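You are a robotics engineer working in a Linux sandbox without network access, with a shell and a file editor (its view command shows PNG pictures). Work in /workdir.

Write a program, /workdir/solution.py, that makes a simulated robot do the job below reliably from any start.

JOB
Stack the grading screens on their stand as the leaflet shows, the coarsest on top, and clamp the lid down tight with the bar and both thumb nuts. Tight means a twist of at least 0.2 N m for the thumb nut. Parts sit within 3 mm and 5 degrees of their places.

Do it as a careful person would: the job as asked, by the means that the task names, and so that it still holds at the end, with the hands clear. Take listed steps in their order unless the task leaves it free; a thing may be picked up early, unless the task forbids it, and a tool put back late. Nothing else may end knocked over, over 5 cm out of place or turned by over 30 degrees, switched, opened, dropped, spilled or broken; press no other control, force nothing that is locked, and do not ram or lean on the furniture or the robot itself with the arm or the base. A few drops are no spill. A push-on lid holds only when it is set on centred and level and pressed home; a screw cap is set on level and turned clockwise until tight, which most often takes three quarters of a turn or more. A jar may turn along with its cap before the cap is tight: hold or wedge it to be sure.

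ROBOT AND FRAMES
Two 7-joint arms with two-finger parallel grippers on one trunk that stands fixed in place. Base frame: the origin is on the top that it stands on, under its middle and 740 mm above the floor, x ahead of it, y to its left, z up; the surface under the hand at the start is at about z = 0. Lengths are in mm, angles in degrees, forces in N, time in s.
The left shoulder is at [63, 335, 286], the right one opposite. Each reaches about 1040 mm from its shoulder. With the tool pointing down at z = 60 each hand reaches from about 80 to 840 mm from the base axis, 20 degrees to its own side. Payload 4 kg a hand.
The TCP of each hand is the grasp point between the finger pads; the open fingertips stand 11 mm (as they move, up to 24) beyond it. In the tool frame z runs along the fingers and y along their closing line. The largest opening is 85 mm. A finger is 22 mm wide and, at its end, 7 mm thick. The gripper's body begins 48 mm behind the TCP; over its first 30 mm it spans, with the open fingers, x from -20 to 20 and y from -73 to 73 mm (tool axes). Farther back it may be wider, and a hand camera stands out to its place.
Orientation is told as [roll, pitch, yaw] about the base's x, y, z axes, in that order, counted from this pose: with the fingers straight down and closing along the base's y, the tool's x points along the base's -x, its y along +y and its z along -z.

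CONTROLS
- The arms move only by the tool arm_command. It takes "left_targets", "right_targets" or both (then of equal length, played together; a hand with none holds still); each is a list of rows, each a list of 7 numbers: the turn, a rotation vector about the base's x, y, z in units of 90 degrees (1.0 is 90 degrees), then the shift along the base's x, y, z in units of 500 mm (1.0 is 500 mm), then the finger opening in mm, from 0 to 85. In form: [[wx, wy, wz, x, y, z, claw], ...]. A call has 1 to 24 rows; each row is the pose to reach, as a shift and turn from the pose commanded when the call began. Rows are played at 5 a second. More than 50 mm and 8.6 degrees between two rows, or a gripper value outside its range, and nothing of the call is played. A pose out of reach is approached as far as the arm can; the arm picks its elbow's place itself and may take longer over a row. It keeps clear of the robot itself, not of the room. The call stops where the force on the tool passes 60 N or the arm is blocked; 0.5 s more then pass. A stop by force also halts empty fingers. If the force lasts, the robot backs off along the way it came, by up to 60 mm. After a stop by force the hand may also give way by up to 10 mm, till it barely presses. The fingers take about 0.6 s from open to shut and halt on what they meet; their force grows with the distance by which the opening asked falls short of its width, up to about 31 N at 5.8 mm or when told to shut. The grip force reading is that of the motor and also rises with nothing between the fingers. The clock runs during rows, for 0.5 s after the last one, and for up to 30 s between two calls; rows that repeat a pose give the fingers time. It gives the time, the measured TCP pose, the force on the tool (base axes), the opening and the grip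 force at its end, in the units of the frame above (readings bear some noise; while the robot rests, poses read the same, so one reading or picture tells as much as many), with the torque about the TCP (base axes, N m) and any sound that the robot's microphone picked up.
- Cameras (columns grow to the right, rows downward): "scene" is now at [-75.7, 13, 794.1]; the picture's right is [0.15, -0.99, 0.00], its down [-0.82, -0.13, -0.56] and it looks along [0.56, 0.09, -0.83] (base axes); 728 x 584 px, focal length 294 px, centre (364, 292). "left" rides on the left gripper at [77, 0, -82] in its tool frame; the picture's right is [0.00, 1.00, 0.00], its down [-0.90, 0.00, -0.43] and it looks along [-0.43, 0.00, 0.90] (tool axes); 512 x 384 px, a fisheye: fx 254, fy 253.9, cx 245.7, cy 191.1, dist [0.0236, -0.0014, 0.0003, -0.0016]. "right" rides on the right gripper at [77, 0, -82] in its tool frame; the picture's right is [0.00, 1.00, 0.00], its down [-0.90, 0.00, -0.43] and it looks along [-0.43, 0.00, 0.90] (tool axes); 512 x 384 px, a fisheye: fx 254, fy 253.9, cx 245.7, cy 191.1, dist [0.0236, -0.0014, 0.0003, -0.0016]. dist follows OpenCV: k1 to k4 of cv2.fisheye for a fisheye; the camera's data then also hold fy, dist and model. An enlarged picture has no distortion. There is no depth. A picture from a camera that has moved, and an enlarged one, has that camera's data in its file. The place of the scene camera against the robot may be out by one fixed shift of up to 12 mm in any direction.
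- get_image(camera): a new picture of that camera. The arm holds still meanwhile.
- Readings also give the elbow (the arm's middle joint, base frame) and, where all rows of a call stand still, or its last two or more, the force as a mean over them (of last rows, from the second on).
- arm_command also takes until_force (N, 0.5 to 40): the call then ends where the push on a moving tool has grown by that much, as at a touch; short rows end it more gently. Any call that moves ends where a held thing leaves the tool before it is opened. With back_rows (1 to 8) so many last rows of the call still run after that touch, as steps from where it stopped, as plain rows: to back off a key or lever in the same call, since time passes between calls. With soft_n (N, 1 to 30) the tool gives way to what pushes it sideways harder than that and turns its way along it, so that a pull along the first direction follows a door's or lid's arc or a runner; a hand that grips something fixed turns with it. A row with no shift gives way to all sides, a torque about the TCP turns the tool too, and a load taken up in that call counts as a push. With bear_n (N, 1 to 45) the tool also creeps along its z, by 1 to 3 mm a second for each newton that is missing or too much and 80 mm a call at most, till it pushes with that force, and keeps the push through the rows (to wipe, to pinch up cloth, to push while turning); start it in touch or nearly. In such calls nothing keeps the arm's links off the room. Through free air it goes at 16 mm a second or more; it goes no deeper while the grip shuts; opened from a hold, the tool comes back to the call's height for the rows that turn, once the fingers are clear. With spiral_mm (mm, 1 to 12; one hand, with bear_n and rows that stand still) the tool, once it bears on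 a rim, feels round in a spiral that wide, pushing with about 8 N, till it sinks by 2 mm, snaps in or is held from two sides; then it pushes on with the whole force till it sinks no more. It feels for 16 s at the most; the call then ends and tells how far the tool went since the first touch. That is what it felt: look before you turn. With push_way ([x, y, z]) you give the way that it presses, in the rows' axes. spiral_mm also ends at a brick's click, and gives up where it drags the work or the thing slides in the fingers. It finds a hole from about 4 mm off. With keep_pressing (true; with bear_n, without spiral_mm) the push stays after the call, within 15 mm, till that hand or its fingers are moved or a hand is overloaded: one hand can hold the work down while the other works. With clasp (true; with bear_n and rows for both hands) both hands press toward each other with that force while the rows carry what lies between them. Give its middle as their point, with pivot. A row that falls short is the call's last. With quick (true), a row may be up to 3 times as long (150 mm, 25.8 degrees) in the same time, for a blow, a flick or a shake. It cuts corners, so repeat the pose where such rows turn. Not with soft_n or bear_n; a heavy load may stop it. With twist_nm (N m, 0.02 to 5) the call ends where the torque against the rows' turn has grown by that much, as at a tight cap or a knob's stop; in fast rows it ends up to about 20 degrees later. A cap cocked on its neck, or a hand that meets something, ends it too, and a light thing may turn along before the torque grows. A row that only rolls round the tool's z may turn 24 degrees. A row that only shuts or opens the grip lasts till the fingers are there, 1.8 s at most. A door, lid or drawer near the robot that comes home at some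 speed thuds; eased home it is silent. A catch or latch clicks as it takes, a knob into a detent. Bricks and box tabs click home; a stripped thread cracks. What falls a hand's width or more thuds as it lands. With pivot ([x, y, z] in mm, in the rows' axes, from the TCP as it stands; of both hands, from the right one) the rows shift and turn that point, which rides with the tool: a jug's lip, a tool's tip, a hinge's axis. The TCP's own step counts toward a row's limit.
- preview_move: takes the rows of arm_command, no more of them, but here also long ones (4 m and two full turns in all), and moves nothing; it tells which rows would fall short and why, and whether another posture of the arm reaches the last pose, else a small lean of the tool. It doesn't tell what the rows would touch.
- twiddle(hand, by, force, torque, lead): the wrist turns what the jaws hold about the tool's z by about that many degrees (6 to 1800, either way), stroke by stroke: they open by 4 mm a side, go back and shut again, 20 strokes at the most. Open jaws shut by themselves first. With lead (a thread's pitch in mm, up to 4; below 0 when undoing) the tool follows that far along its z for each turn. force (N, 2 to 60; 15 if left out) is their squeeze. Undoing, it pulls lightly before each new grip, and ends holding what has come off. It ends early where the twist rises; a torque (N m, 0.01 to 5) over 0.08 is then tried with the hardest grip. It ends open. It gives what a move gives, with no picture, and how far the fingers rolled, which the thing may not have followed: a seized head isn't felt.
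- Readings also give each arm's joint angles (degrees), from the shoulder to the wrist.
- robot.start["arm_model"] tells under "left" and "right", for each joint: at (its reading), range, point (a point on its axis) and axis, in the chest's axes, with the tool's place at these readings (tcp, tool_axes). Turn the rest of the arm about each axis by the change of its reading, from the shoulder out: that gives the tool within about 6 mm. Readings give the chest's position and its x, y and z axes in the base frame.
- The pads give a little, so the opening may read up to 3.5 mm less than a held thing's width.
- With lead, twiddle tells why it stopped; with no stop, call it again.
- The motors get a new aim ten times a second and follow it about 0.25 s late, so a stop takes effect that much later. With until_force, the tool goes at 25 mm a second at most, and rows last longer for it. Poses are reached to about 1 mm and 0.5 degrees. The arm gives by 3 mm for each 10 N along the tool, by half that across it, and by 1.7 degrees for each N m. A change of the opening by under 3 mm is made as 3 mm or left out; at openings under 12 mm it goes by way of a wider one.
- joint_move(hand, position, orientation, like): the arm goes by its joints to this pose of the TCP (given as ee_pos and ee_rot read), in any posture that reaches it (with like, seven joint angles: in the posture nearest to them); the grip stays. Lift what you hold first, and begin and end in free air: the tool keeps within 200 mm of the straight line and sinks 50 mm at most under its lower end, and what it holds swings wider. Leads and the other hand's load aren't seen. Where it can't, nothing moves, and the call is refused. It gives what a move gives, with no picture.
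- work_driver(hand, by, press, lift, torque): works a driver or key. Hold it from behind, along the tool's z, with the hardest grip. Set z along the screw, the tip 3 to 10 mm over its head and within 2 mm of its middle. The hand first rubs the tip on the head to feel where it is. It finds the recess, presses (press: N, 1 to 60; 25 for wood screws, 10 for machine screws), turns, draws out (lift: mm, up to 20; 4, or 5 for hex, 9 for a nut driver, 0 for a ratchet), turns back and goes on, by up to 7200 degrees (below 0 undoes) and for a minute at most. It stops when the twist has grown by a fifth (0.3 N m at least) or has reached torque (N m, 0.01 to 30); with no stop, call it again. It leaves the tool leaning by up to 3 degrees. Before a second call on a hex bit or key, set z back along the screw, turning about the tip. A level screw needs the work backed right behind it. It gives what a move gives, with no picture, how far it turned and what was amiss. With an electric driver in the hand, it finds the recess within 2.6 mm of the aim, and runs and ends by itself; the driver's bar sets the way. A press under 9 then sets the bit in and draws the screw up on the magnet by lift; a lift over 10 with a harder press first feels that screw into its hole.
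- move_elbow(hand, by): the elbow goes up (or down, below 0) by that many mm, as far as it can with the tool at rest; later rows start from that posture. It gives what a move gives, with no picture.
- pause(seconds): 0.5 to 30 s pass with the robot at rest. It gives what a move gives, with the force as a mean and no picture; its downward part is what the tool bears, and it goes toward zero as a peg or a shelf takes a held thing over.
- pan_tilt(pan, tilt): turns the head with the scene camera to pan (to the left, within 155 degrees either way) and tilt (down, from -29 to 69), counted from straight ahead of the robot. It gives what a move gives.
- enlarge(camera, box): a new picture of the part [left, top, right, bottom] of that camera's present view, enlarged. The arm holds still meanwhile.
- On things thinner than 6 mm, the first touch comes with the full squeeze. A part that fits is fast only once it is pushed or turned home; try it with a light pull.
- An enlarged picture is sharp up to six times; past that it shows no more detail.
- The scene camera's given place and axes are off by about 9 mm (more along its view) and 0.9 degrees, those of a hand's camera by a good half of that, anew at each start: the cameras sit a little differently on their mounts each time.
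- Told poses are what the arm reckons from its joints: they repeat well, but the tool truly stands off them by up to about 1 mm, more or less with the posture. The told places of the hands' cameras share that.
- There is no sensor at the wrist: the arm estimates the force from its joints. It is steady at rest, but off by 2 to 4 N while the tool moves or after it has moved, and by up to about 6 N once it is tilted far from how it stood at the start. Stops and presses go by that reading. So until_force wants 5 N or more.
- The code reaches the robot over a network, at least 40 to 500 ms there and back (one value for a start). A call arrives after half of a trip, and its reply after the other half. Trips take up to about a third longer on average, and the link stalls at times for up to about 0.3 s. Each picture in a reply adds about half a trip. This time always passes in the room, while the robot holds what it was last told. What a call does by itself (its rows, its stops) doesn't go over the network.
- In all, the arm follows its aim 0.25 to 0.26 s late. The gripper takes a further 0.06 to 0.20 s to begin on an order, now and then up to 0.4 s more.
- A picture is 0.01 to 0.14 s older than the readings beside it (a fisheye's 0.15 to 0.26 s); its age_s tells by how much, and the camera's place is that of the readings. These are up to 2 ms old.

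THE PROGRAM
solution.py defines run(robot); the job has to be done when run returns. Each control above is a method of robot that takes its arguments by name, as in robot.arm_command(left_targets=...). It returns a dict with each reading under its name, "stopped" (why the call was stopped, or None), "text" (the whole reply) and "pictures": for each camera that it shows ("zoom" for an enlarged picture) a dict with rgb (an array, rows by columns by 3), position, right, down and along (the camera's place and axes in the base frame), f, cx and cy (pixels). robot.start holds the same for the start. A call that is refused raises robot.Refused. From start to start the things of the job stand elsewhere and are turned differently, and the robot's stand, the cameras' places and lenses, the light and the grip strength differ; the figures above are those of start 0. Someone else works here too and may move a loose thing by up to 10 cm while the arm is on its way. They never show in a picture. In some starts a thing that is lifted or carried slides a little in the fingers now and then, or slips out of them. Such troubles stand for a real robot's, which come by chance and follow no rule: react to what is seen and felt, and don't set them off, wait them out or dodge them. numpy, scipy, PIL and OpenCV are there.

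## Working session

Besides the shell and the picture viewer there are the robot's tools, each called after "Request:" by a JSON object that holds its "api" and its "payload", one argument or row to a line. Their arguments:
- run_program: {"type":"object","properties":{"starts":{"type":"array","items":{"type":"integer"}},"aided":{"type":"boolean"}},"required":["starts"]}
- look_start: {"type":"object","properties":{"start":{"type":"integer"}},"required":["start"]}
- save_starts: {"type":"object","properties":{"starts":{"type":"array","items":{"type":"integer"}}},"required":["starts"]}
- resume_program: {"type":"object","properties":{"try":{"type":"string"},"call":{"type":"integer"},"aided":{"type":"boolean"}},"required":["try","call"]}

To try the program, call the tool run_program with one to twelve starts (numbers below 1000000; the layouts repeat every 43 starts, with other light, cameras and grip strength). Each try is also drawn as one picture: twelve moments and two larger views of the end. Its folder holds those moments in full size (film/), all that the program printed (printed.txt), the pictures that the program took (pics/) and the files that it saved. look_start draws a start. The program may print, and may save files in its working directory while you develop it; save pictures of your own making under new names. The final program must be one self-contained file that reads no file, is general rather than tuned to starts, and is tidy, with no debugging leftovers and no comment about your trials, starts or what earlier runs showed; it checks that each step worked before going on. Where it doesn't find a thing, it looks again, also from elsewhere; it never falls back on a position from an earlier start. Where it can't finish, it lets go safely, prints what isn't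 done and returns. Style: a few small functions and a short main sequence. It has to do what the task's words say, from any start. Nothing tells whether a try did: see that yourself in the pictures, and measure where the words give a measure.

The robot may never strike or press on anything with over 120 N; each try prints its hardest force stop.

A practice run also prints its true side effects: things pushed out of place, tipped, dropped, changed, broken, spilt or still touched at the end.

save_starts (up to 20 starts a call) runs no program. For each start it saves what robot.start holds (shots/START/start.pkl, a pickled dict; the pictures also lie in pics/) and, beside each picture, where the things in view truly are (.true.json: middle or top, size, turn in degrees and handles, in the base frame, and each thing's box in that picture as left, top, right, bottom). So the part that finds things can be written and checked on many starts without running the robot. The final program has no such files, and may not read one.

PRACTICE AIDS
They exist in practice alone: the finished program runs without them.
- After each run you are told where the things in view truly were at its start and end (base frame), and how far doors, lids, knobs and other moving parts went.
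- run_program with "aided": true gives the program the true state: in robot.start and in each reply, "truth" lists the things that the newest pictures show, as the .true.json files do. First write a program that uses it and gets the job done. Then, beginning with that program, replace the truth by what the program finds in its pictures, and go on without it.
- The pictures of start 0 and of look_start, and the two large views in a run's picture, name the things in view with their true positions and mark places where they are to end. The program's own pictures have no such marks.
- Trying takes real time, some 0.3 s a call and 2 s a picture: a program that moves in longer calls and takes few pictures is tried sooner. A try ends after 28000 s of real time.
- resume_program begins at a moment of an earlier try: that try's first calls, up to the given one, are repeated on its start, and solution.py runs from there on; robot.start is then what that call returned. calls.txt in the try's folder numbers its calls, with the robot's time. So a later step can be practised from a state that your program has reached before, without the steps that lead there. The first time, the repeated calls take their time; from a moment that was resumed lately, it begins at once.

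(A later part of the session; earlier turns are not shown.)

```bash
cd /workdir; cat src/e_arm.py src/f_bench.py
```

```text
# ---------------------------------------------------------------- keeping clear

def blocks(frame, bulk):
    """Upright blocks in the base frame, as rows of x, y, yaw, half length, half width, rounding, top."""
    return [(*place(frame, (x, y, 0))[:2], np.radians(heading(frame)), half_x, half_y, rounding, top + frame[2, 3])
            for x, y, half_x, half_y, rounding, top in bulk]


def distances(points, obstacles):
    """How far each point is from the nearest block."""
    x, y, yaw, half_x, half_y, rounding, top = np.transpose(obstacles)
    local = (points[..., :1] - x + 1j * (points[..., 1:2] - y)) * np.exp(-1j * yaw)

    def outside(a, b):
        return np.hypot(np.maximum(a, 0), np.maximum(b, 0)) + np.minimum(np.maximum(a, b), 0)

    beside = outside(np.abs(local.real) - half_x, np.abs(local.imag) - half_y) - rounding
    return outside(beside, points[..., 2:3] - top).min(-1)


def clearance(balls, obstacles):
    """The least gap between balls (x, y, z, radius) and blocks."""
    return (distances(balls, obstacles) - balls[:, 3]).min()


def gap_between(balls, others):
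    return (cdist(balls[:, :3], others[:, :3]) - balls[:, 3:] - others[:, 3]).min()


def hand_balls(hand, opening):
    """Balls that fill the gripper, its camera and the wrist."""
    half, tip = opening / 2, -finger_reach(opening)
    finger = [(x, half + 3.5, tip + z, 5) for x in (-6.5, 6.5) for z in (4, 13, 22)]
    side = finger + [(0, half + 11, tip + 37, 15), (0, half / 2 + 30, 40, 20), (0, half / 6 + 43, 67, 23), (-50, 22, 148, 30)]
    balls = np.array(side + [(x, -y, z, radius) for x, y, z, radius in side]
                     + [(0, 0, 80, 34), (-76, 0, 97, 24), (-40, 0, 100, 28), (30, 0, 100, 28)]
                     + [(0, 0, z, 46) for z in range(140, 320, 40)], float)
    return np.c_[place(hand, balls[:, :3]), balls[:, 3]]


def part_balls(frame, shape):
    """Small balls round a part's lower edge."""
    return np.c_[place(frame, shape.outline[::3, :3] * [1, 1, 0] + [0, 0, 3]), np.full(len(shape.outline[::3]), 3)]


# ---------------------------------------------------------------- an arm

# What a hand holds: the thing, its pose in the hand and the width that the fingers felt
Load = namedtuple("Load", "thing held width")


class Arm:
    """One arm: its kinematics, its moves and its camera."""

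    LOW, HIGH = np.array([-172, -100, -170, 14, -170, 6, -173]), np.array([172, 120, 170, 143, 170, 115, 173])

    def __init__(self, robot, side):
        self.robot, self.side, self.reading = robot, side, robot.start
        self.model = {key: np.array(value, float) for key, value in robot.start["arm_model"][side].items()}
        self.chest = np.array(robot.start["chest position"], float)
        self.shoulder = self.model["point"][1] + self.chest
        self.aim, self.claw = self.hand, 85.0  # the pose and the opening last commanded
        self.mount = inv(self.hand) @ told_camera(robot.start["pictures"][side])
        self.stand = None  # the stand's pose as this arm measures it
        self.load = None

    def read(self, key):
        return np.array(self.reading[f"{self.side}_{key}"], float)

    @property
    def hand(self):
        return pose(*self.read("ee_pos"), *self.read("ee_rot")[::-1])

    @property
    def joints(self):
        return self.read("joint angles")

    def forward(self, joints):
        """The hand's pose, and a point and the axis of each joint."""
        model, turn, shift, points, axes = self.model, np.eye(3), self.chest, [], []
        for point, axis, angle in zip(model["point"], model["axis"], np.radians(joints - model["at"])):
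            points.append(turn @ point + shift)
            axes.append(turn @ axis)
            turn = turn @ cv2.Rodrigues(axis * angle)[0]
            shift = points[-1] - turn @ point
        hand = np.eye(4)
        hand[:3, :3], hand[:3, 3] = turn @ model["tool_axes"].T * [-1, 1, -1], turn @ model["tcp"] + shift
        return hand, np.array(points), np.array(axes)

    def solve(self, goal):
        """Joint angles for a pose with the elbow straight up, or None."""
        x, y, z = place(goal, (0, 0, 309.5)) - self.shoulder
        if not 245 < norm([x, y, z]) < 735:
            return None
        joints = np.array([self.model["axis"][0, 2] * np.degrees(np.arctan2(y, x)), 30, 0, 90, 0, 60, 0])
        hand, _, axes = self.forward(joints)
        joints[6] = turn_between(hand, goal) @ axes[6]
        free = [0, 1, 3, 4, 5, 6]
        for _ in range(25):
            hand, points, axes = self.forward(joints)
            error = np.r_[(goal - hand)[:3, 3] / 300, np.radians(turn_between(hand, goal))]
            if np.abs(error).max() < 5e-4:
                joints = (joints + 180) % 360 - 180
                return joints if self.margin(joints) > 0 else None
            jacobian = np.c_[np.cross(axes, hand[:3, 3] - points) / 300, axes].T[:, free]
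            step = np.linalg.solve(jacobian.T @ jacobian + 1e-4 * np.eye(6), jacobian.T @ error)
            joints[free] += np.degrees(step * min(1, 0.5 / np.abs(step).max()))
        return None

    def margin(self, joints):
        """Degrees left to the nearest joint limit or stretched joint."""
        return min((joints - self.LOW).min(), (self.HIGH - joints).min())

    def link_balls(self, points):
        """Balls that fill the upper arm and the forearm."""
        upper, fore = np.linspace(points[1], points[3], 9)[4:], np.linspace(points[3], points[5], 8)[1:]
        return np.vstack([np.c_[upper, np.full(5, 55)], np.c_[fore, np.full(7, 48)]])

    def balls(self, joints):
        """Balls that fill the arm, its hand and what that holds."""
        hand, points, _ = self.forward(joints)
        held = [part_balls(hand @ self.load.held, self.load.thing.shape)] if self.load else []
        return np.vstack([self.link_balls(points), hand_balls(hand, float(self.read("gripper_width"))), *held])

    def call(self, control, aim=None, **arguments):
        """Use one of the robot's controls, which is to end at aim; gives why it stopped, or None."""
        try:
            self.reading = getattr(self.robot, control)(**arguments)
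        except self.robot.Refused as refusal:
            raise Mishap(f"{control} was refused: {refusal}") from refusal
        stopped = self.reading["stopped"]
        self.aim = self.hand if stopped or aim is None or norm((aim - self.hand)[:3, 3]) > 5 else aim
        if self.load and (self.read("gripper_width") < self.load.width - 2.5 or "left the tool" in str(stopped)):
            raise Slip(f"the {self.load.thing.name} slipped out of the fingers")
        return stopped

    def swing(self, goal, joints):
        """Go to a pose by the joints."""
        angles = Rotation.from_matrix(goal[:3, :3]).as_euler("xyz", degrees=True)
        stopped = self.call("joint_move", goal, hand=self.side, position=goal[:3, 3].tolist(),
                            orientation=angles.tolist(), like=joints.tolist())
        if stopped:
            raise Mishap(stopped)

    def slide(self, goal, step=20, **options):
        """Go straight to a pose, step mm a row; gives why it stopped, or None."""
        shift, turn = (goal - self.aim)[:3, 3], turn_between(self.aim, goal)
        count = int(np.clip(np.ceil(max(norm(shift) / step, norm(turn) / 4)), 1, 24))
        rows = [[*(turn * share / 90).tolist(), *(shift * share / 500).tolist(), self.claw]
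                for share in np.arange(1, count + 1) / count]
        return self.call("arm_command", goal, **{f"{self.side}_targets": rows}, **options)

    def rise(self, by, step=20):
        return self.slide(raised(self.aim, by), step)

    def stay(self, aim, **options):
        rows = [[0, 0, 0, 0, 0, 0, self.claw]] * 2
        return self.call("arm_command", aim, **{f"{self.side}_targets": rows}, **options)

    def jaws(self, opening):
        self.load = None
        if opening != self.claw:
            self.claw = float(opening)
            self.stay(self.aim)

    def look(self):
        self.call("pause", self.aim, seconds=0.5)
        return self.view(self.robot.get_image(camera=self.side))

    def view(self, reply):
        return View(reply["pictures"][self.side], self.hand, self.mount, float(self.read("gripper_width")))


# ---------------------------------------------------------------- what lies where

class Thing:
    """A loose part as last seen."""

    def __init__(self, name, where, score=0.0, shape=None):
        self.name, self.pose, self.score, self.shape = name, where, score, shape or PARTS[name].shape

    @property
    def on_bench(self):
        return self.pose[2, 3] < PLATE - 4

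    @property
    def bulk(self):
        return blocks(self.pose, self.shape.bulk)


class Bench:
    """The stand, the room round it, the parts that are on the stand and the loose ones."""

    def __init__(self, views, shoulders):
        ahead = place(pose(380, -100), mesh(240, 12))
        self.views = [view.balance(ahead) for view in views]
        self.robot = [(-10, 0, 0, 15, 0, 48, 900)] + [(x, y, 0, 0, 0, 54, 345) for x, y, _ in shoulders]
        self.things, self.mounted, self.felt = [], [], []
        found = [Plan(view, pose(400, -130), 450, 3).candidates(PARTS["stand"], 1)[0] for view in views]
        score, self.stand = max(found, key=lambda hit: hit[0])
        if score < 0.5:
            raise Mishap("the stand is not in sight")
        behind, before = np.array_split(self.warmth(330), 2, axis=1)
        if np.nanmean(before) > np.nanmean(behind):
            self.stand = self.stand @ pose(yaw=180)
        self.lost = self.stand  # where a thing was last missed
        for view in views:
            self.measure_room()
            self.note(view, self.stand, 600, 3)

    def refine(self, view):
        """Correct the stand's place from a view of it from above."""
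        score, stand = Plan(view, self.stand, 170, 2).candidates(PARTS["stand"], 1)[0]
        if score > 0.5:
            self.stand = fit_pose(view, PLATE_EDGE, alike(stand, STAND, heading(self.stand))[0], (2, 2, 0, 3, 0, 0))[0]
        self.measure_room()

    def learn(self, views):
        """Take in the room and the loose things from further views."""
        self.views += views
        self.measure_room()
        for view in views:
            self.note(view, self.stand, 540, 3)
        log("room", [int(v) for v in self.limits], [(t.name, t.pose[:2, 3].round().tolist(), round(t.score, 2)) for t in self.things])

    def warmth(self, half):
        """How much warmer than the bench all is round the stand, in cells of 5 mm: walls and leaflet are."""
        steps = np.arange(-half, half + 1, 5)
        points = place(self.stand, np.dstack([*np.meshgrid(steps, steps), np.zeros((len(steps),) * 2)]))
        total, count = 0, 0
        for view in self.views:
            rgb = view.colours(view.project(points)) + 0.02
            warmth = np.log(rgb[..., 0] / rgb[..., 2])
            plain = cv2.erode(np.uint8((np.abs(warmth) < 0.35) & (rgb[..., 1] > 0.3)), np.ones((3, 3)))
            weight = view.sees(points) * plain * (1 if view.hand is not None else 0.3)
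            total, count = total + weight * np.clip(warmth, 0, 0.08), count + weight
        count = count * (distances(points, self.robot + self.loose()) > 14)
        return np.where(count > 0, total / np.maximum(count, 1e-6), np.nan)

    def measure_room(self):
        """Find the wall behind the stand, the wall beside it and the leaflet that leans in their corner."""
        warmth, steps = self.warmth(650), np.arange(-650, 651, 5)

        def border(rows, band, start, end):
            """Where, going from start to end, the bench gives way to something warmer."""
            profile = np.ma.median(np.ma.masked_invalid(rows[(steps >= band[0]) & (steps <= band[1])]), axis=0)
            window = np.linspace(0.3, 1, 20)
            rise = np.convolve(profile.filled(0.04), np.r_[window, 0, -window[::-1]], "same") * np.sign(end - start)
            return steps[np.where((steps - start) * (steps - end) <= 0, rise, -1).argmax()]

        back, side = border(warmth, (-330, -60), -250, -550), border(warmth.T, (-130, 230), 300, 600)
        foot = border(warmth, (side - 380, side - 80), -100, back + 60)
        end = border(warmth.T, (foot - 110, foot - 10), side - 530, side - 330)
        self.limits = back, side, foot, end
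        leaflet = [(foot - setback - 300, end + 500, 300, 500, 0, top) for setback, top in ((0, 95), (60, 185), (120, 275))]
        walls = [(back - 500, 0, 500, 2000, 0, 2000), (0, side + 500, 2000, 500, 0, 2000)]
        next_workplace = [(-600, -1100, 750, 500, 0, 275)]
        self.room = self.robot + blocks(self.stand, walls + leaflet + next_workplace)

    def stack(self, steps):
        return [block for name, seat in steps for block in blocks(self.stand @ seat, PARTS[name].shape.bulk)]

    def loose(self, but=None):
        return [block for thing in self.things if thing is not but for block in thing.bulk] + self.felt

    def fixed(self):
        return self.room + blocks(self.stand, STAND.bulk) + self.stack(self.mounted)

    def balance(self, view):
        back, side, foot, _ = self.limits
        points = mesh(500, 15)
        inside = (points[:, 0] < 330) & (points[:, 0] > np.where(points[:, 1] < -30, back, foot)) & (points[:, 1] < side)
        return view.balance(place(self.stand, points[inside & (norm(points, axis=1) > 110)]))

    def note(self, view, around, half, cell):
        """Take in the loose things that a view shows in a square; gives those that it showed."""
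        posts = [(x, y, rounding + half_y + half / 25, top) for x, y, _, half_x, half_y, rounding, top
                 in blocks(self.stand, STAND.bulk[1:]) + self.stack(self.mounted) if half_x < 50]
        plan, shown = Plan(view, pose(*around[:2, 3]), half, cell, posts), []
        for name, part in PARTS.items():
            if name not in [step[0] for step in STEPS[len(self.mounted):]]:
                continue
            shapes = [part.shape] + ([TOPPLED[name]] if name in TOPPLED and half < 400 else [])
            hits = [Thing(name, where, score, shape) for shape in shapes
                    for score, where in plan.candidates(part._replace(shape=shape), 4) if score > 0.55]
            hits = sorted(filter(self.could_lie, hits), key=lambda hit: -hit.score)
            shown += [self.remember(view, hit, posts) for hit in hits[:3 if name == "nut" else 1]]
        return shown

    def could_lie(self, new):
        """Whether a part can be there at all: on the stand's part of the bench and in no surer thing."""
        order = list(PARTS)
        surer = [block for thing in self.things if order.index(thing.name) < order.index(new.name) and thing.on_bench
                 for block in thing.bulk]
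        x, y, _ = place(inv(self.stand), new.pose[:3, 3])
        others = self.fixed() + surer if new.name in ("lid", "pan", "nut") else self.robot
        return x < 420 and np.hypot(x, y) < 580 and distances(new.pose[:3, 3], others) > 0.5 * new.shape.bulk[0][4]

    def remember(self, view, new, posts):
        for old in self.things:
            if old.name == new.name and (new.name != "nut" or apart(old.pose, new.pose) < 45):
                nearby = apart(old.pose, new.pose) < 45
                in_sight = view.sees(place(old.pose, old.shape.outline[:, :3]), posts).mean() > 0.9
                if (view.hand is not None or not nearby) and (new.score > old.score - 0.1 or in_sight):
                    old.pose, old.score, old.shape = new.pose, new.score, new.shape
                return old
        self.things.append(new)
        return new

    def forget(self, thing):
        self.things.remove(thing)
        self.lost = thing.pose

    def next_of(self, name):
        """The surest loose thing of that name, or None."""
        return max([thing for thing in self.things if thing.name == name], default=None,
                   key=lambda thing: thing.score - apart(thing.pose, self.stand) / 2000)
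```

```bash
cd /workdir; cat src/g_motion.py src/z_debug.py; cat dev/lib.py dev/ed.py dev/dry.py
```

```text
# ---------------------------------------------------------------- choosing grips

HOVER, CRUISE, PLAY = 80, 300, 20  # rise over a grip, height for travelling, opening beyond a part's width

# take and put: the hand's poses at the part and where it is to go; seated: that is its seat on the stand
Move = namedtuple("Move", "worth arm grip take put seated", defaults=(None, False))


def ease(arm, hand, opening, obstacles, rise):
    """How well an arm can work at a pose and rise from it: up to 0, or None where it can't."""
    gap = clearance(hand_balls(hand, opening), obstacles)
    joints = [arm.solve(frame) if gap > 3 else None for frame in (hand, raised(hand, rise))]
    if any(angles is None for angles in joints):
        return None
    gap = min(gap, *(clearance(arm.link_balls(arm.forward(angles)[1]), obstacles) - 10 for angles in joints))
    margin = min(arm.margin(angles) for angles in joints)
    across = max(-hand[1, 3] * np.sign(arm.shoulder[1]), 0)
    return None if gap < 3 else 1.5 * min(gap - 15, 0) + 0.8 * min(margin - 10, 0) - across / 100


def best_hand(arm, frames, hold, obstacles, rise, cost=0.0):
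    """The best of the hand's poses for a grip on a part at any of these poses, as (worth, pose), or None."""
    best = None
    for order, frame in enumerate(frames):
        worth = ease(arm, frame @ hold.frame, hold.width + PLAY, obstacles, rise)
        if worth is not None and (best is None or worth - cost * order > best[0] + 1):
            best = worth - cost * order, frame @ hold.frame
        if best and best[0] >= -cost * order - 1:
            break
    return best


def alike(frame, shape, yaw):
    """The poses in which a part looks the same, those nearest to a heading first."""
    return sorted(frame @ pose(yaw=shape.turns), key=lambda option: abs((heading(option) - yaw + 180) % 360 - 180))


def takes(arms, thing, obstacles, exact=False):
    """The ways to take a thing, the best first."""
    moves = [Move(best[0] - hold.cost - 5 * (arm.stand is None), arm, hold, best[1])
             for arm in arms for hold in grips(thing.shape) if not exact or (hold.exact and arm.stand is not None)
             for best in [best_hand(arm, alike(thing.pose, thing.shape, heading(arm.aim)), hold, obstacles, HOVER)] if best]
    return sorted(moves, key=lambda move: -move.worth)


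def plan_mount(bench, arms, thing, seat, obstacles):
    """The best way to take a part and set it on its seat, or None."""
    at_seat, best = bench.room + blocks(bench.stand, STAND.bulk[1:]), None
    for move in takes(arms, thing, obstacles, exact=True):
        if best and best.worth >= move.worth:
            break
        seats = alike(move.arm.stand @ seat, thing.shape, heading(bench.stand))
        put = best_hand(move.arm, seats, move.grip, at_seat, STUD_TOP + 35 - seat[2, 3], 0.2)
        if put and (best is None or move.worth + put[0] > best.worth):
            best = move._replace(worth=move.worth + put[0], put=put[1], seated=True)
    return best


def plan_shift(bench, arms, thing, seat):
    """The best way to shift a part to a free spot from which it can be set on its seat, or None."""
    now = bench.fixed() + bench.loose(thing)
    later, size = now + bench.stack(STEPS), sum(thing.shape.bulk[0][3:5])
    spots = [pose(*place(bench.stand, (x, y, 0))[:2]) for x, y, _ in mesh(360, 40)
             if 150 < np.hypot(x, y) < 400 and x < 270 and y > -290]
    spots = [spot for spot in spots if distances(spot[:3, 3], later) > size + 30]
    spots.sort(key=lambda spot: apart(spot, thing.pose) + apart(spot, bench.stand))
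    for move in takes(arms, thing, now)[:8]:
        for where in (spot @ pose(yaw=yaw) for spot in spots for yaw in range(0, 360, 30)):
            if clearance(part_balls(where, thing.shape), later) < 30:
                continue
            put = best_hand(move.arm, [where], move.grip, now, HOVER)
            onward = put and put[0] > -6 and plan_mount(bench, arms, Thing(thing.name, where), seat, later)
            if onward and onward.worth > -12:
                return move._replace(put=put[1])
    return None


def plan_move(bench, arms, thing, seat, shift):
    """How to handle a thing next: to its seat where that goes well and no shift is asked for."""
    obstacles = bench.loose(thing) + (bench.fixed() if thing.on_bench else bench.room + blocks(bench.stand, STAND.bulk))
    if thing.shape is not PARTS[thing.name].shape:
        move = next(iter(takes(arms, thing, obstacles)), None)
    else:
        move = None if shift else plan_mount(bench, arms, thing, seat, obstacles)
        if move is None or (move.worth < -18 and thing.on_bench):
            other = plan_shift(bench, arms, thing, seat)
            move = other if other and (move is None or other.worth > move.worth + 8) else move
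    if move is None:
        raise Mishap(f"no hand can take the {thing.name}")
    return move


def in_the_way(bench, arms):
    """A part to shift first, with its seat: it lies where the next one goes, or the stack would hem it in."""
    def worth(thing, steps):
        return max([move.worth for move in takes(arms, thing, bench.fixed() + bench.stack(steps))], default=-99)

    name, seat = STEPS[len(bench.mounted)]
    hold, where = grips(PARTS[name].shape)[0], bench.stand @ seat
    needed = np.vstack([hand_balls(where @ hold.frame, hold.width + PLAY), part_balls(where, PARTS[name].shape)])
    for thing in bench.things:
        turn = [step[0] for step in STEPS].index(thing.name)
        if thing.name != name and turn > len(bench.mounted) and apart(thing.pose, bench.stand) < 200:
            if clearance(needed, thing.bulk) < 8 or worth(thing, STEPS[:turn]) < min(-14, worth(thing, []) - 5):
                return thing, STEPS[turn][1]
    return None


# ---------------------------------------------------------------- finding ways

def sweep(arm, joints):
    """The arm's balls all along a way through these joint angles."""
    return [arm.balls(angles) for start, end in zip(joints, joints[1:])
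            for angles in np.linspace(start, end, int(np.max(np.abs(end - start) / [2, 2, 3, 3, 4, 4, 8])) + 2)]


def tucked(swivel, roll):
    """Joint angles with the hand high up and near the shoulder."""
    return np.array([swivel, -3, 0, 95, 0, 88, roll], float)


def lifted(arm, joints):
    """Joint angles with the hand above its place, high enough to travel."""
    hand = arm.forward(joints)[0]
    inward = (arm.shoulder - hand[:3, 3]) * [1, 1, 0]
    options = (arm.solve(pose(*share * inward) @ raised(hand, max(CRUISE - hand[2, 3], 0))) for share in (0, 0.1, 0.2, -0.2))
    return next((angles for angles in options if angles is not None), tucked(joints[0], joints[6]))


def plan_way(bench, arm, goal, others=None):
    """Joint angles to pass on the way to a goal, keeping well clear of everything, and the least gap."""
    start = arm.joints
    up, over = lifted(arm, start), lifted(arm, goal)
    x, y, _ = bench.stand[:3, 3] - arm.shoulder
    middle = arm.model["axis"][0, 2] * np.degrees(np.arctan2(y, x))
    obstacles, options = bench.fixed() + bench.loose() + [(0, 0, 0, 0, 0, 5000, 0)], []
    for vias in ([], [up], [over], [up, over], [up, tucked(start[0], start[6]), tucked(goal[0], goal[6]), over],
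                 [up, tucked(middle, start[6]), tucked(middle, goal[6]), over]):
        swept = sweep(arm, [start, *vias, goal])
        gaps = np.array([min(clearance(balls, obstacles), np.inf if others is None else gap_between(balls, others))
                         for balls in swept])
        cost = (np.maximum(35 - gaps, 0) ** 2).sum() + 1e5 * (gaps < min(gaps[0], 4) - 1).sum() + 5 * len(gaps) + 60 * len(vias)
        options.append((cost, gaps.min() - min(gaps[0] - 1, 0), vias))
        if gaps.min() > 35:
            break
    _, gap, vias = min(options, key=lambda option: option[0])
    return [start, *vias, goal], gap


def follow(arm, way, goal):
    """Go along a way by the joints, in pieces that stay near their straight lines."""
    for start, end in zip(way, way[1:]):
        if np.abs(end - start).max() < 2 and end is not way[-1]:
            continue
        first, middle, last = (arm.forward(angles)[0] for angles in (start, (start + end) / 2, end))
        if norm((middle - (first + last) / 2)[:3, 3]) > 120 or middle[2, 3] < min(first[2, 3], last[2, 3]) - 35:
            follow(arm, [start, (start + end) / 2], middle)
        arm.swing(goal if end is way[-1] else last, end)


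def make_room(bench, idle, busy, swept):
    """Fold the idle arm away, or raise it, where it is near what the busy one sweeps."""
    if gap_between(idle.balls(idle.joints), swept) > 70:
        return

    def worth(joints):
        return min(gap_between(idle.balls(joints), swept), 150) - 0.3 * np.abs(joints - idle.joints).max()

    rests = [tucked(swivel, roll) - [0, 0, 0, 50 * high, 0, 30 * high, 0]
             for swivel in range(-120, 121, 10) for roll in (idle.joints[6], 0) for high in (0, 1)]
    for rest in sorted((rest for rest in rests if clearance(idle.balls(rest), bench.fixed()) > 35), key=worth, reverse=True):
        way, gap = plan_way(bench, idle, rest, busy.balls(busy.joints))
        if gap > 0 and gap_between(idle.balls(rest), swept) > 20:
            return follow(idle, way, idle.forward(rest)[0])
    raise Mishap("the other arm can't make room")


np.set_printoptions(suppress=True, precision=2, linewidth=200)
CLOCK = {"t": 0, "n": 0}


def show(frame):
    r = Rotation.from_matrix(frame[:3, :3]).as_euler("xyz", degrees=True)[::-1]
    return "(" + " ".join(f"{v:.1f}" for v in frame[:3, 3]) + " | " + " ".join(f"{v:.1f}" for v in r) + ")"


def log(*words):
    print(f"[{CLOCK['n']} t{CLOCK['t']:.0f}]", *(f"{w:.2f}" if isinstance(w, float) else w for w in words), flush=True)


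class Spy:
    def __init__(self, robot):
        self.robot, self.start, self.Refused, self.record = robot, robot.start, robot.Refused, []

    def __getattr__(self, name):
        def call(**kw):
            CLOCK["n"] += 1
            reply = getattr(self.robot, name)(**kw)
            CLOCK["t"] = reply.get("time", CLOCK["t"])
            self.record.append((CLOCK["n"], name, {k: v for k, v in kw.items() if not k.endswith("targets")},
                                {k: v for k, v in reply.items() if k != "pictures"}))
            if reply.get("stopped") and "as much as was asked" not in reply["stopped"]:
                log("  STOP", name, reply["stopped"])
            return reply
        return call


real_run = run


def run(robot):
    import pickle, traceback
    spy = Spy(robot)
    try:
        real_run(spy)
    except Exception:
        print(traceback.format_exc()[-1500:])
    finally:
        pickle.dump({**robot.start}, open("start.pkl", "wb"))
        pickle.dump(spy.record, open("record.pkl", "wb"))
import glob, json, pickle, os, sys
import numpy as np
from PIL import Image
np.set_printoptions(suppress=True,precision=2,linewidth=200)
def source(): return ''.join(open(f).read() for f in sorted(glob.glob('/workdir/src/*.py')))
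def module():
    import types
    m=types.ModuleType('sol'); open('/tmp/sol.py','w').write(source()); exec(compile(source(),'/tmp/sol.py','exec'),m.__dict__); return m
def load(p):
    p=p[:-4] if p.endswith('.png') else p
    d=json.load(open(p+'.json')); d['rgb']=np.array(Image.open(p+'.png').convert('RGB')); return d
NAMES={'catch pan':'pan','blue grading screen':'blue screen','green grading screen':'green screen','yellow grading screen':'yellow screen','red grading screen':'red screen','screen lid':'lid','clamp bar':'bar','thumb nut':'nut','grading leaflet':'leaflet'}
def truth(s):
    T={}
    for c in ('scene','left','right'):
        for t in json.load(open(f'/workdir/shots/{s}/pics/000_{c}.true.json'))['things']: T[t['name'],tuple(t['centre'])]=t
    return conv(T.values())
def conv(ts):
    out=[]
    for t in ts:
        if t['name'] not in NAMES: continue
        n=NAMES[t['name']]; x,y,_=t['centre']; a=t['yaw']
        if n=='pan' or 'screen' in n:
            a-=90; x-=17.5*np.cos(np.radians(a)); y-=17.5*np.sin(np.radians(a))
        out.append((n,x,y,a))
    return out
def start(s): return pickle.load(open(f'/workdir/shots/{s}/start.pkl','rb'))
def handview(m,p,mount=np.eye(4),opening=85):
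    d=load(p); v=m.View(d,mount)
    # hand from told camera
    c=np.eye(4); a=np.arctan2(0.4294,0.9031)
    c[:3,:3]=np.array([[0,1,0],[np.cos(a),0,np.sin(a)],[np.sin(a),0,-np.cos(a)]]).T; c[:3,3]=(-78.3,0,81.7)
    v.hand=v.told@np.linalg.inv(c); v.opening=opening; return v
def draw(v,edges,scale=2,box=None):
    import cv2
    im=cv2.resize(v.picture['rgb'],None,fx=scale,fy=scale,interpolation=cv2.INTER_CUBIC)
    for e in edges:
        for (x,y),s in zip(v.project(e[:,:3]),v.sees(e[:,:3])):
            if abs(x)<2000 and abs(y)<2000: cv2.circle(im,(int(((x+.5)*scale-.5)*8),int(((y+.5)*scale-.5)*8)),9,(0,255,0) if s else (255,0,255),-1,cv2.LINE_AA,3)
    if box is not None: im=im[box[1]*scale:box[3]*scale,box[0]*scale:box[2]*scale]
    return im
def sheet(ims,cols,out='/tmp/m.png'):
    h=max(i.shape[0] for i in ims); w=max(i.shape[1] for i in ims); M=np.zeros((h*((len(ims)+cols-1)//cols),w*cols,3),np.uint8)
    for k,i in enumerate(ims): M[k//cols*h:k//cols*h+i.shape[0],k%cols*w:k%cols*w+i.shape[1]]=i
    Image.fromarray(M).save(out)
def sub(f,a,b):
    s=open('/workdir/src/'+f).read(); assert a in s,(f,a); open('/workdir/src/'+f,'w').write(s.replace(a,b))
def between(f,a,b,new):
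    s=open('/workdir/src/'+f).read(); i=s.index(a); j=s.index(b,i) if b else len(s); open('/workdir/src/'+f,'w').write(s[:i]+new+s[j:])
"""kinematic dry run: no pictures, true positions"""
import sys; sys.path.insert(0,'/workdir/dev')
from offline import *
from scipy.spatial.transform import Rotation as Rot
class Kin:
    class Refused(Exception): pass
    def __init__(s,st):
        s.start=st; s.r={k:v for k,v in st.items() if k!='pictures'}; s.t=0; s.n=0; s.gap=(99,''); s.self=999
    def put(s,a,P,q):
        sd=a.side; s.r=dict(s.r); s.r[sd+'_ee_pos']=P[:3,3].tolist(); s.r[sd+'_ee_rot']=Rot.from_matrix(P[:3,:3]).as_euler('xyz',degrees=True).tolist(); s.r[sd+'_joint angles']=list(q); s.r['stopped']=None; s.n+=1
        o=s.arms[a is s.arms[0]]; s.self=min(s.self,m.gap_between(a.balls(q),o.balls(o.joints)))
        return s.r
    def joint_move(s,hand,position,orientation,like):
        a=s.arms[hand=='right']; s.t+=1+np.abs(np.array(like)-a.joints).max()/25
        for balls in m.sweep(a,[a.joints,np.array(like)]):
            g=m.clearance(balls,s.bench.fixed()+s.bench.loose())
            if g<s.gap[0]: s.gap=(round(g),f'{len(s.bench.mounted)}{hand[0]}')
        return s.put(a,m.pose(*position,*orientation[::-1]),np.array(like))
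    def arm_command(s,**k):
        a=s.arms['right_targets' in k]; rows=k[a.side+'_targets']; row=np.array(rows[-1]); P=a.hand; s.t+=0.8+0.2*len(rows)
        P[:3,3]+=row[3:6]*500; P[:3,:3]=Rot.from_rotvec(row[:3]*90,degrees=True).as_matrix()@P[:3,:3]
        q=a.solve(P) if np.abs(row[:6]).max()>1e-9 else a.joints
        if q is None: s.notes.append('UNREACH'+str(len(s.bench.mounted))); q=a.joints
        r=s.put(a,P,q); r[a.side+'_gripper_width']=row[6] if row[6] else s.width; return r
    def pause(s,seconds): return s.r
class Dry(m.Job):
    def look(s,arm): return None
    def inspect(s,arm,thing): pass
    def measure_hold(s,arm): return arm.load.held
    def check(s,*a): pass
    def tighten(s,arm,put,seat): arm.jaws(48); arm.rise(35)
    def lift(s,thing,move):
        s.robot.width=move.grip.width; lean=np.degrees(np.arccos(min(1,move.take[2,2])))
        if not move.seated or move.worth<-10: s.robot.notes.append(f"{len(s.bench.mounted)}{thing.name.split()[0]}:{move.arm.side[0]} {'' if move.seated else 'SHIFT '}w{move.worth:.0f} l{lean:.0f}"+(' rim' if move.grip.width<5 else ''))
        super().lift(thing,move)
    def recover(s,e):
        if str(e) not in s.robot.notes: s.robot.notes.append(str(e))
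        s.fails+=1
        if s.fails>1: raise RuntimeError('FAIL at %d'%len(s.bench.mounted))
        super().recover(e)
BASE={}
def setup(s,things=None):
    if s not in BASE:
        j=job(s); b=j.bench
        for v in b.views[1:]:
            if m.Plan(v,b.stand,170,2).candidates(m.PARTS['stand'],1)[0][0]>0.6: b.refine(v)
        b.things=[m.Thing(n,m.pose(x,y,0,a),1) for n,x,y,a in truth(s) if n!='leaflet']; b.measure_room(); BASE[s]=b,list(b.things)
    b,T=BASE[s]; R=Kin(start(s)); j=Dry.__new__(Dry); j.robot=R; j.arms=R.arms=[m.Arm(R,'left'),m.Arm(R,'right')]; j.bench=R.bench=b; R.notes=[]; j.fails=0
    b.mounted=[]; b.felt=[]; b.things=things(b) if things else [m.Thing(t.name,t.pose,1) for t in T]
    return j
def play(j):
    b=j.bench; t0=time.time(); R=j.robot; m.log=lambda *a:0
    m.fit_mount=lambda v,mt,st:(mt,st,1); b.refine=b.learn=lambda v:0; ok=True
    try:
        for a in j.arms: j.calibrate(a)
        for name,seat in m.STEPS: j.mount(name,seat)
    except (m.Mishap,RuntimeError) as e: R.notes.append('FAILED '+str(e)); ok=False
    return ok,f"cpu{time.time()-t0:.0f} t{R.t:.0f} gap{R.gap} self{R.self:.0f} "+' | '.join(R.notes)
if __name__=='__main__':
    for s in map(int,sys.argv[1:]): print(s,play(setup(s))[1],flush=True)
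```

```bash
cd /workdir; cut -c1-230 runs/014_start1/printed.txt | head -150
```

```text
[19 t59] calibrated left 6 (-1.9 -3.0 1.4 | 0.7 -0.0 -0.5) (345.9 -9.7 -0.5 | -179.9 -0.0 0.0) 0.95
[19 t59] room [-390, 480, -195, 20] [('blue screen', [304.0, 200.0], 0.92), ('green screen', [286.0, -379.0], 0.89), ('yellow screen', [655.0, 56.0], 0.95), ('red screen', [205.0, -184.0], 0.91), ('bar', [172.0, 26.0], 0.86), ('li
[40 t114] calibrated right 6 (4.6 0.8 0.8 | -0.1 0.4 -0.1) (346.0 -9.8 0.3 | -179.9 -0.0 0.0) 0.96
[40 t114] room [-390, 480, -200, 25] [('blue screen', [304.0, 200.0], 0.88), ('green screen', [286.0, -379.0], 0.9), ('yellow screen', [655.0, 56.0], 0.95), ('red screen', [205.0, -187.0], 0.91), ('bar', [175.0, 26.0], 0.84), ('li
[40 t114] take pan right True 0.00 (404.1 -217.3 27.5 | 178.0 0.0 0.0) (275.0 -9.9 43.8 | -179.9 -0.0 0.0)
[45 t128] inspect pan True (474.9 -220.7 0.0 | 178.0 -0.0 -0.0) 0.90 0.91 False
[48 t137] gripped 20.10 (0.2 -0.3 0.2 | 0.1 -0.1 0.1)
[53 t146] hold (0.1 0.2 0.4 | 0.1 0.7 -0.4) 0.89
[57 t158] hold (-0.4 -0.0 0.1 | 0.4 -2.0 -0.0) 0.90
[59 t163] down (-0.2 -0.3 1.2 | -0.0 -0.1 -0.2) 1.30 [0.4 1.5 1.2]
[63 t168] check pan (0.4 -0.4 0.2 | -0.3 -0.3 -0.1) 0.98
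[63 t168] take blue screen right True -1.70 (369.9 173.6 27.5 | -22.0 0.0 0.0) (275.0 -9.9 69.8 | -179.9 -0.0 0.0)
[69 t189] inspect blue screen True (303.1 201.9 0.0 | -24.3 -0.0 0.0) 0.90 0.96 False
[72 t197] gripped 20.10 (-0.4 0.0 -0.4 | 0.1 -0.3 -0.1)
[77 t212] hold (0.3 0.1 1.1 | -0.0 0.6 -0.0) 0.96
[81 t223] hold (-0.6 -0.0 0.1 | -0.1 -2.3 -0.1) 0.97
[83 t228] down (0.3 0.3 2.3 | -0.1 0.1 0.0) 2.30 [0.7 1.5 0.9]
[87 t232] check blue screen (-0.7 -0.2 0.5 | -0.0 -0.7 -0.0) 0.98
[87 t232] take green screen right True -4.70 (357.0 -376.3 27.5 | 2.0 0.0 0.0) (275.0 -9.9 95.8 | -179.9 -0.0 0.0)
[92 t248] inspect green screen True (285.0 -378.3 0.0 | 4.4 -0.0 -0.0) 0.88 0.91 False
[95 t256] gripped 20.10 (-0.5 0.4 -0.1 | -0.1 0.1 -0.2)
[100 t270] hold (-0.0 -0.3 0.6 | 0.2 -1.5 -0.1) 0.97
[104 t280] hold (-0.1 0.1 0.1 | -0.1 -0.6 -0.1) 0.94
[106 t284] down (-0.2 -0.5 1.9 | 0.0 -0.1 0.0) 2.00 [ 0.3 -0.3  1.7]
[110 t288] check green screen (0.4 -0.6 0.1 | 0.4 -0.7 -0.1) 0.98
[110 t288] take yellow screen left True -0.10 (609.4 110.6 27.5 | 130.0 0.0 0.0) (275.0 -9.9 121.0 | -179.9 -0.0 0.0)
[113 t296] inspect yellow screen True (654.2 57.2 0.0 | 132.6 -0.0 0.0) 0.96 0.93 False
[116 t305] gripped 19.80 (0.1 -0.1 0.1 | -0.1 -0.2 -0.0)
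[126 t329] hold (-0.2 -0.1 0.1 | 0.0 -1.2 0.0) 0.88
[130 t338] hold (-0.2 -0.2 0.0 | 0.1 -0.6 0.1) 0.88
[132 t342] down (0.0 -0.1 2.1 | 0.2 0.1 0.1) 2.00 [-1.1  1.1  2.2]
[136 t347] check yellow screen (0.4 0.1 0.6 | -0.3 -0.5 -0.3) 0.94
[136 t347] take red screen left True -2.30 (266.5 -222.3 27.5 | -30.0 0.0 0.0) (275.0 -9.8 147.0 | -179.9 -0.0 0.0)
[141 t367] inspect red screen True (204.3 -187.2 -0.0 | -28.3 -0.0 -0.0) 0.95 0.95 False
[144 t375] gripped 20.10 (0.0 -0.0 0.2 | 0.1 -0.1 0.1)
[149 t391] hold (-0.8 -0.1 -0.2 | 0.0 -2.3 0.0) 0.84
[153 t399] hold (0.2 -0.1 0.0 | -0.0 0.6 0.0) 0.93
[155 t404] down (0.3 0.3 1.9 | -0.1 0.1 0.0) 1.80 [-2.4  0.4  3.7]
[159 t408] check red screen (0.9 0.5 0.2 | 0.0 -0.9 0.1) 0.83
[159 t408] take lid left True -4.70 (313.0 344.2 35.5 | 180.0 -10.0 0.0) (348.6 -11.1 181.1 | 150.1 -10.0 0.0)
[165 t423] inspect lid True (311.3 349.3 -0.0 | -0.0 -0.0 -0.0) 0.85 0.60 False
[168 t432] gripped 43.70 (0.2 -0.3 0.4 | -0.2 0.1 0.2)
[173 t442] hold (0.3 -0.1 -1.6 | 0.0 -1.2 0.0) 0.73
[177 t449] hold (0.2 -0.1 -0.1 | -0.0 -1.2 -0.0) 0.70
[179 t453] down (0.3 0.1 -1.0 | 0.1 -0.3 0.0) -1.00 [-2.2  0.5  1.4]
[183 t458] check lid (0.9 0.4 -2.0 | 0.0 -0.8 1.0) 0.83
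[183 t458] take bar left True -0.10 (175.0 26.2 25.4 | -48.0 0.0 0.0) (346.1 -9.6 194.9 | 90.1 0.0 0.0)
[188 t476] inspect bar True (171.4 27.4 -0.0 | 132.7 0.0 0.0) 0.86 0.79 False
[191 t484] gripped 28.10 (-0.3 0.2 -0.3 | 0.1 0.1 -0.1)
[196 t498] hold (-0.2 -0.0 -1.4 | -0.0 -0.3 -0.0) 0.82
[200 t503] hold (0.0 -0.0 0.2 | -0.0 0.2 -0.0) 0.83
[202 t510] down (-0.1 0.4 -0.5 | -0.1 0.3 -0.1) -0.50 [-2.9  0.9  3.3]
[206 t515] check bar (-0.3 0.3 -0.8 | -0.0 -0.6 -0.0) 0.87
[206 t515] take nut left True 0.00 (450.0 126.2 25.4 | 90.0 0.0 0.0) (345.9 64.4 208.9 | -179.9 -0.0 0.0)
[211 t523] inspect nut True (450.1 124.8 -0.0 | 0.0 0.0 0.0) 0.96 0.99 False
[214 t531] gripped 27.40 (-0.1 0.1 0.3 | -0.0 -0.1 -0.1)
[219 t544] hold (0.1 -0.1 -1.1 | 0.0 2.7 -0.0) 0.94
[223 t549] hold (0.4 0.0 -0.3 | -0.0 -0.2 0.0) 0.95
[225 t553] down (0.5 0.2 7.2 | -0.0 -0.0 0.2) -0.80 [-4.   1.4  4.9]
[226 t616] twiddle None 900.00 (-0.7 0.4 31.6 | 179.4 3.1 0.8) [ -0.3  32.8 -63.9 100.3  28.9  69.  108.7]
[232 t631] nut (3.5 -0.0 -0.5 | -0.0 0.0 0.0) 0.95
[234 t697] twiddle None 900.00 (0.2 0.3 25.3 | 179.6 0.1 0.3) [  0.7  30.4 -61.9 103.6  29.7  64.6 107.4]
[240 t712] nut (3.1 -0.2 -3.5 | 0.0 0.0 0.0) 0.93
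[242 t784] twiddle None 900.00 (-0.3 0.2 29.2 | -178.9 -0.2 0.2) [  1.6  28.6 -59.5 103.4  27.6  64.  108. ]
[248 t799] nut (1.4 0.1 -2.4 | -0.0 0.0 -0.0) 0.89
[250 t867]   STOP twiddle the twist at the wrist rose to the torque asked for
[250 t867] twiddle the twist at the wrist rose to the torque asked for 714.00 (0.7 -0.0 30.7 | 169.0 -0.9 0.1) [ -1.5  31.1 -66.2 104.   32.1  65.6 115.3]
[256 t882] nut (2.8 0.0 -4.5 | 0.0 0.0 0.0) 0.87
[258 t949]   STOP twiddle the twist at the wrist rose to the torque asked for
[258 t949] twiddle the twist at the wrist rose to the torque asked for 714.00 (-0.6 0.3 30.5 | 174.5 -0.3 0.2) [ -0.9  31.3 -65.2 103.2  31.4  66.1 110.7]
[264 t964] nut (2.5 -0.2 -4.0 | 0.0 0.0 0.0) 0.90
[266 t1035] twiddle None 900.00 (0.4 0.2 32.1 | -178.8 -0.3 0.3) [  1.6  28.4 -59.8 103.1  27.5  64.6 107.9]
[272 t1050] nut (2.9 0.1 -4.3 | 0.0 0.0 0.0) 0.93
[274 t1121] twiddle None 900.00 (-0.8 -0.0 32.0 | -178.1 -0.3 0.0) [  1.3  28.2 -59.6 103.3  27.3  64.  107.7]
[280 t1136] nut (2.7 -0.1 -3.9 | 0.0 0.0 0.0) 0.95
[282 t1211] twiddle None 810.00 (-0.0 1.4 31.4 | 91.0 -0.3 0.0) [ -6.1  48.6 -89.4 103.   49.4  80.8 175.6]
[288 t1229] nut (2.5 -0.1 -3.5 | -0.0 0.0 0.0) 0.93
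[290 t1302] twiddle None 900.00 (-0.8 0.2 31.2 | -178.6 -0.5 0.1) [  1.8  28.1 -59.2 103.4  27.3  63.9 108.1]
[296 t1316] nut (1.8 0.2 -2.7 | -0.0 0.0 -0.0) 0.88
[297 t1319] MISHAP nut: the nut doesn't get tight
[297 t1319] MISHAP nut: no hand can take the nut
[297 t1319] MISHAP nut: no hand can take the nut
[297 t1319] MISHAP nut: no hand can take the nut
[297 t1319] MISHAP nut: no hand can take the nut
[297 t1319] MISHAP nut: no hand can take the nut
[297 t1319] MISHAP nut: no hand can take the nut
[297 t1319] MISHAP nut: no hand can take the nut
[297 t1319] MISHAP nut: no hand can take the nut
[297 t1319] MISHAP nut: no hand can take the nut
[297 t1319] MISHAP nut: no hand can take the nut
[297 t1319] MISHAP nut: no hand can take the nut
[297 t1319] MISHAP nut: no hand can take the nut
[297 t1319] MISHAP nut: no hand can take the nut
[297 t1319] MISHAP nut: no hand can take the nut
[297 t1319] MISHAP nut: no hand can take the nut
Traceback (most recent call last):
  File "solution.py", line 1209, in run
    real_run(spy)
    ~~~~~~~~^^^^^
  File "solution.py", line 1167, in run
    job.mount(name, seat)
    ~~~~~~~~~^^^^^^^^^^^^
  File "solution.py", line 1159, in mount
    raise Mishap(f"the {name} is not in place")
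<run_path>.Mishap: the nut is not in place
```

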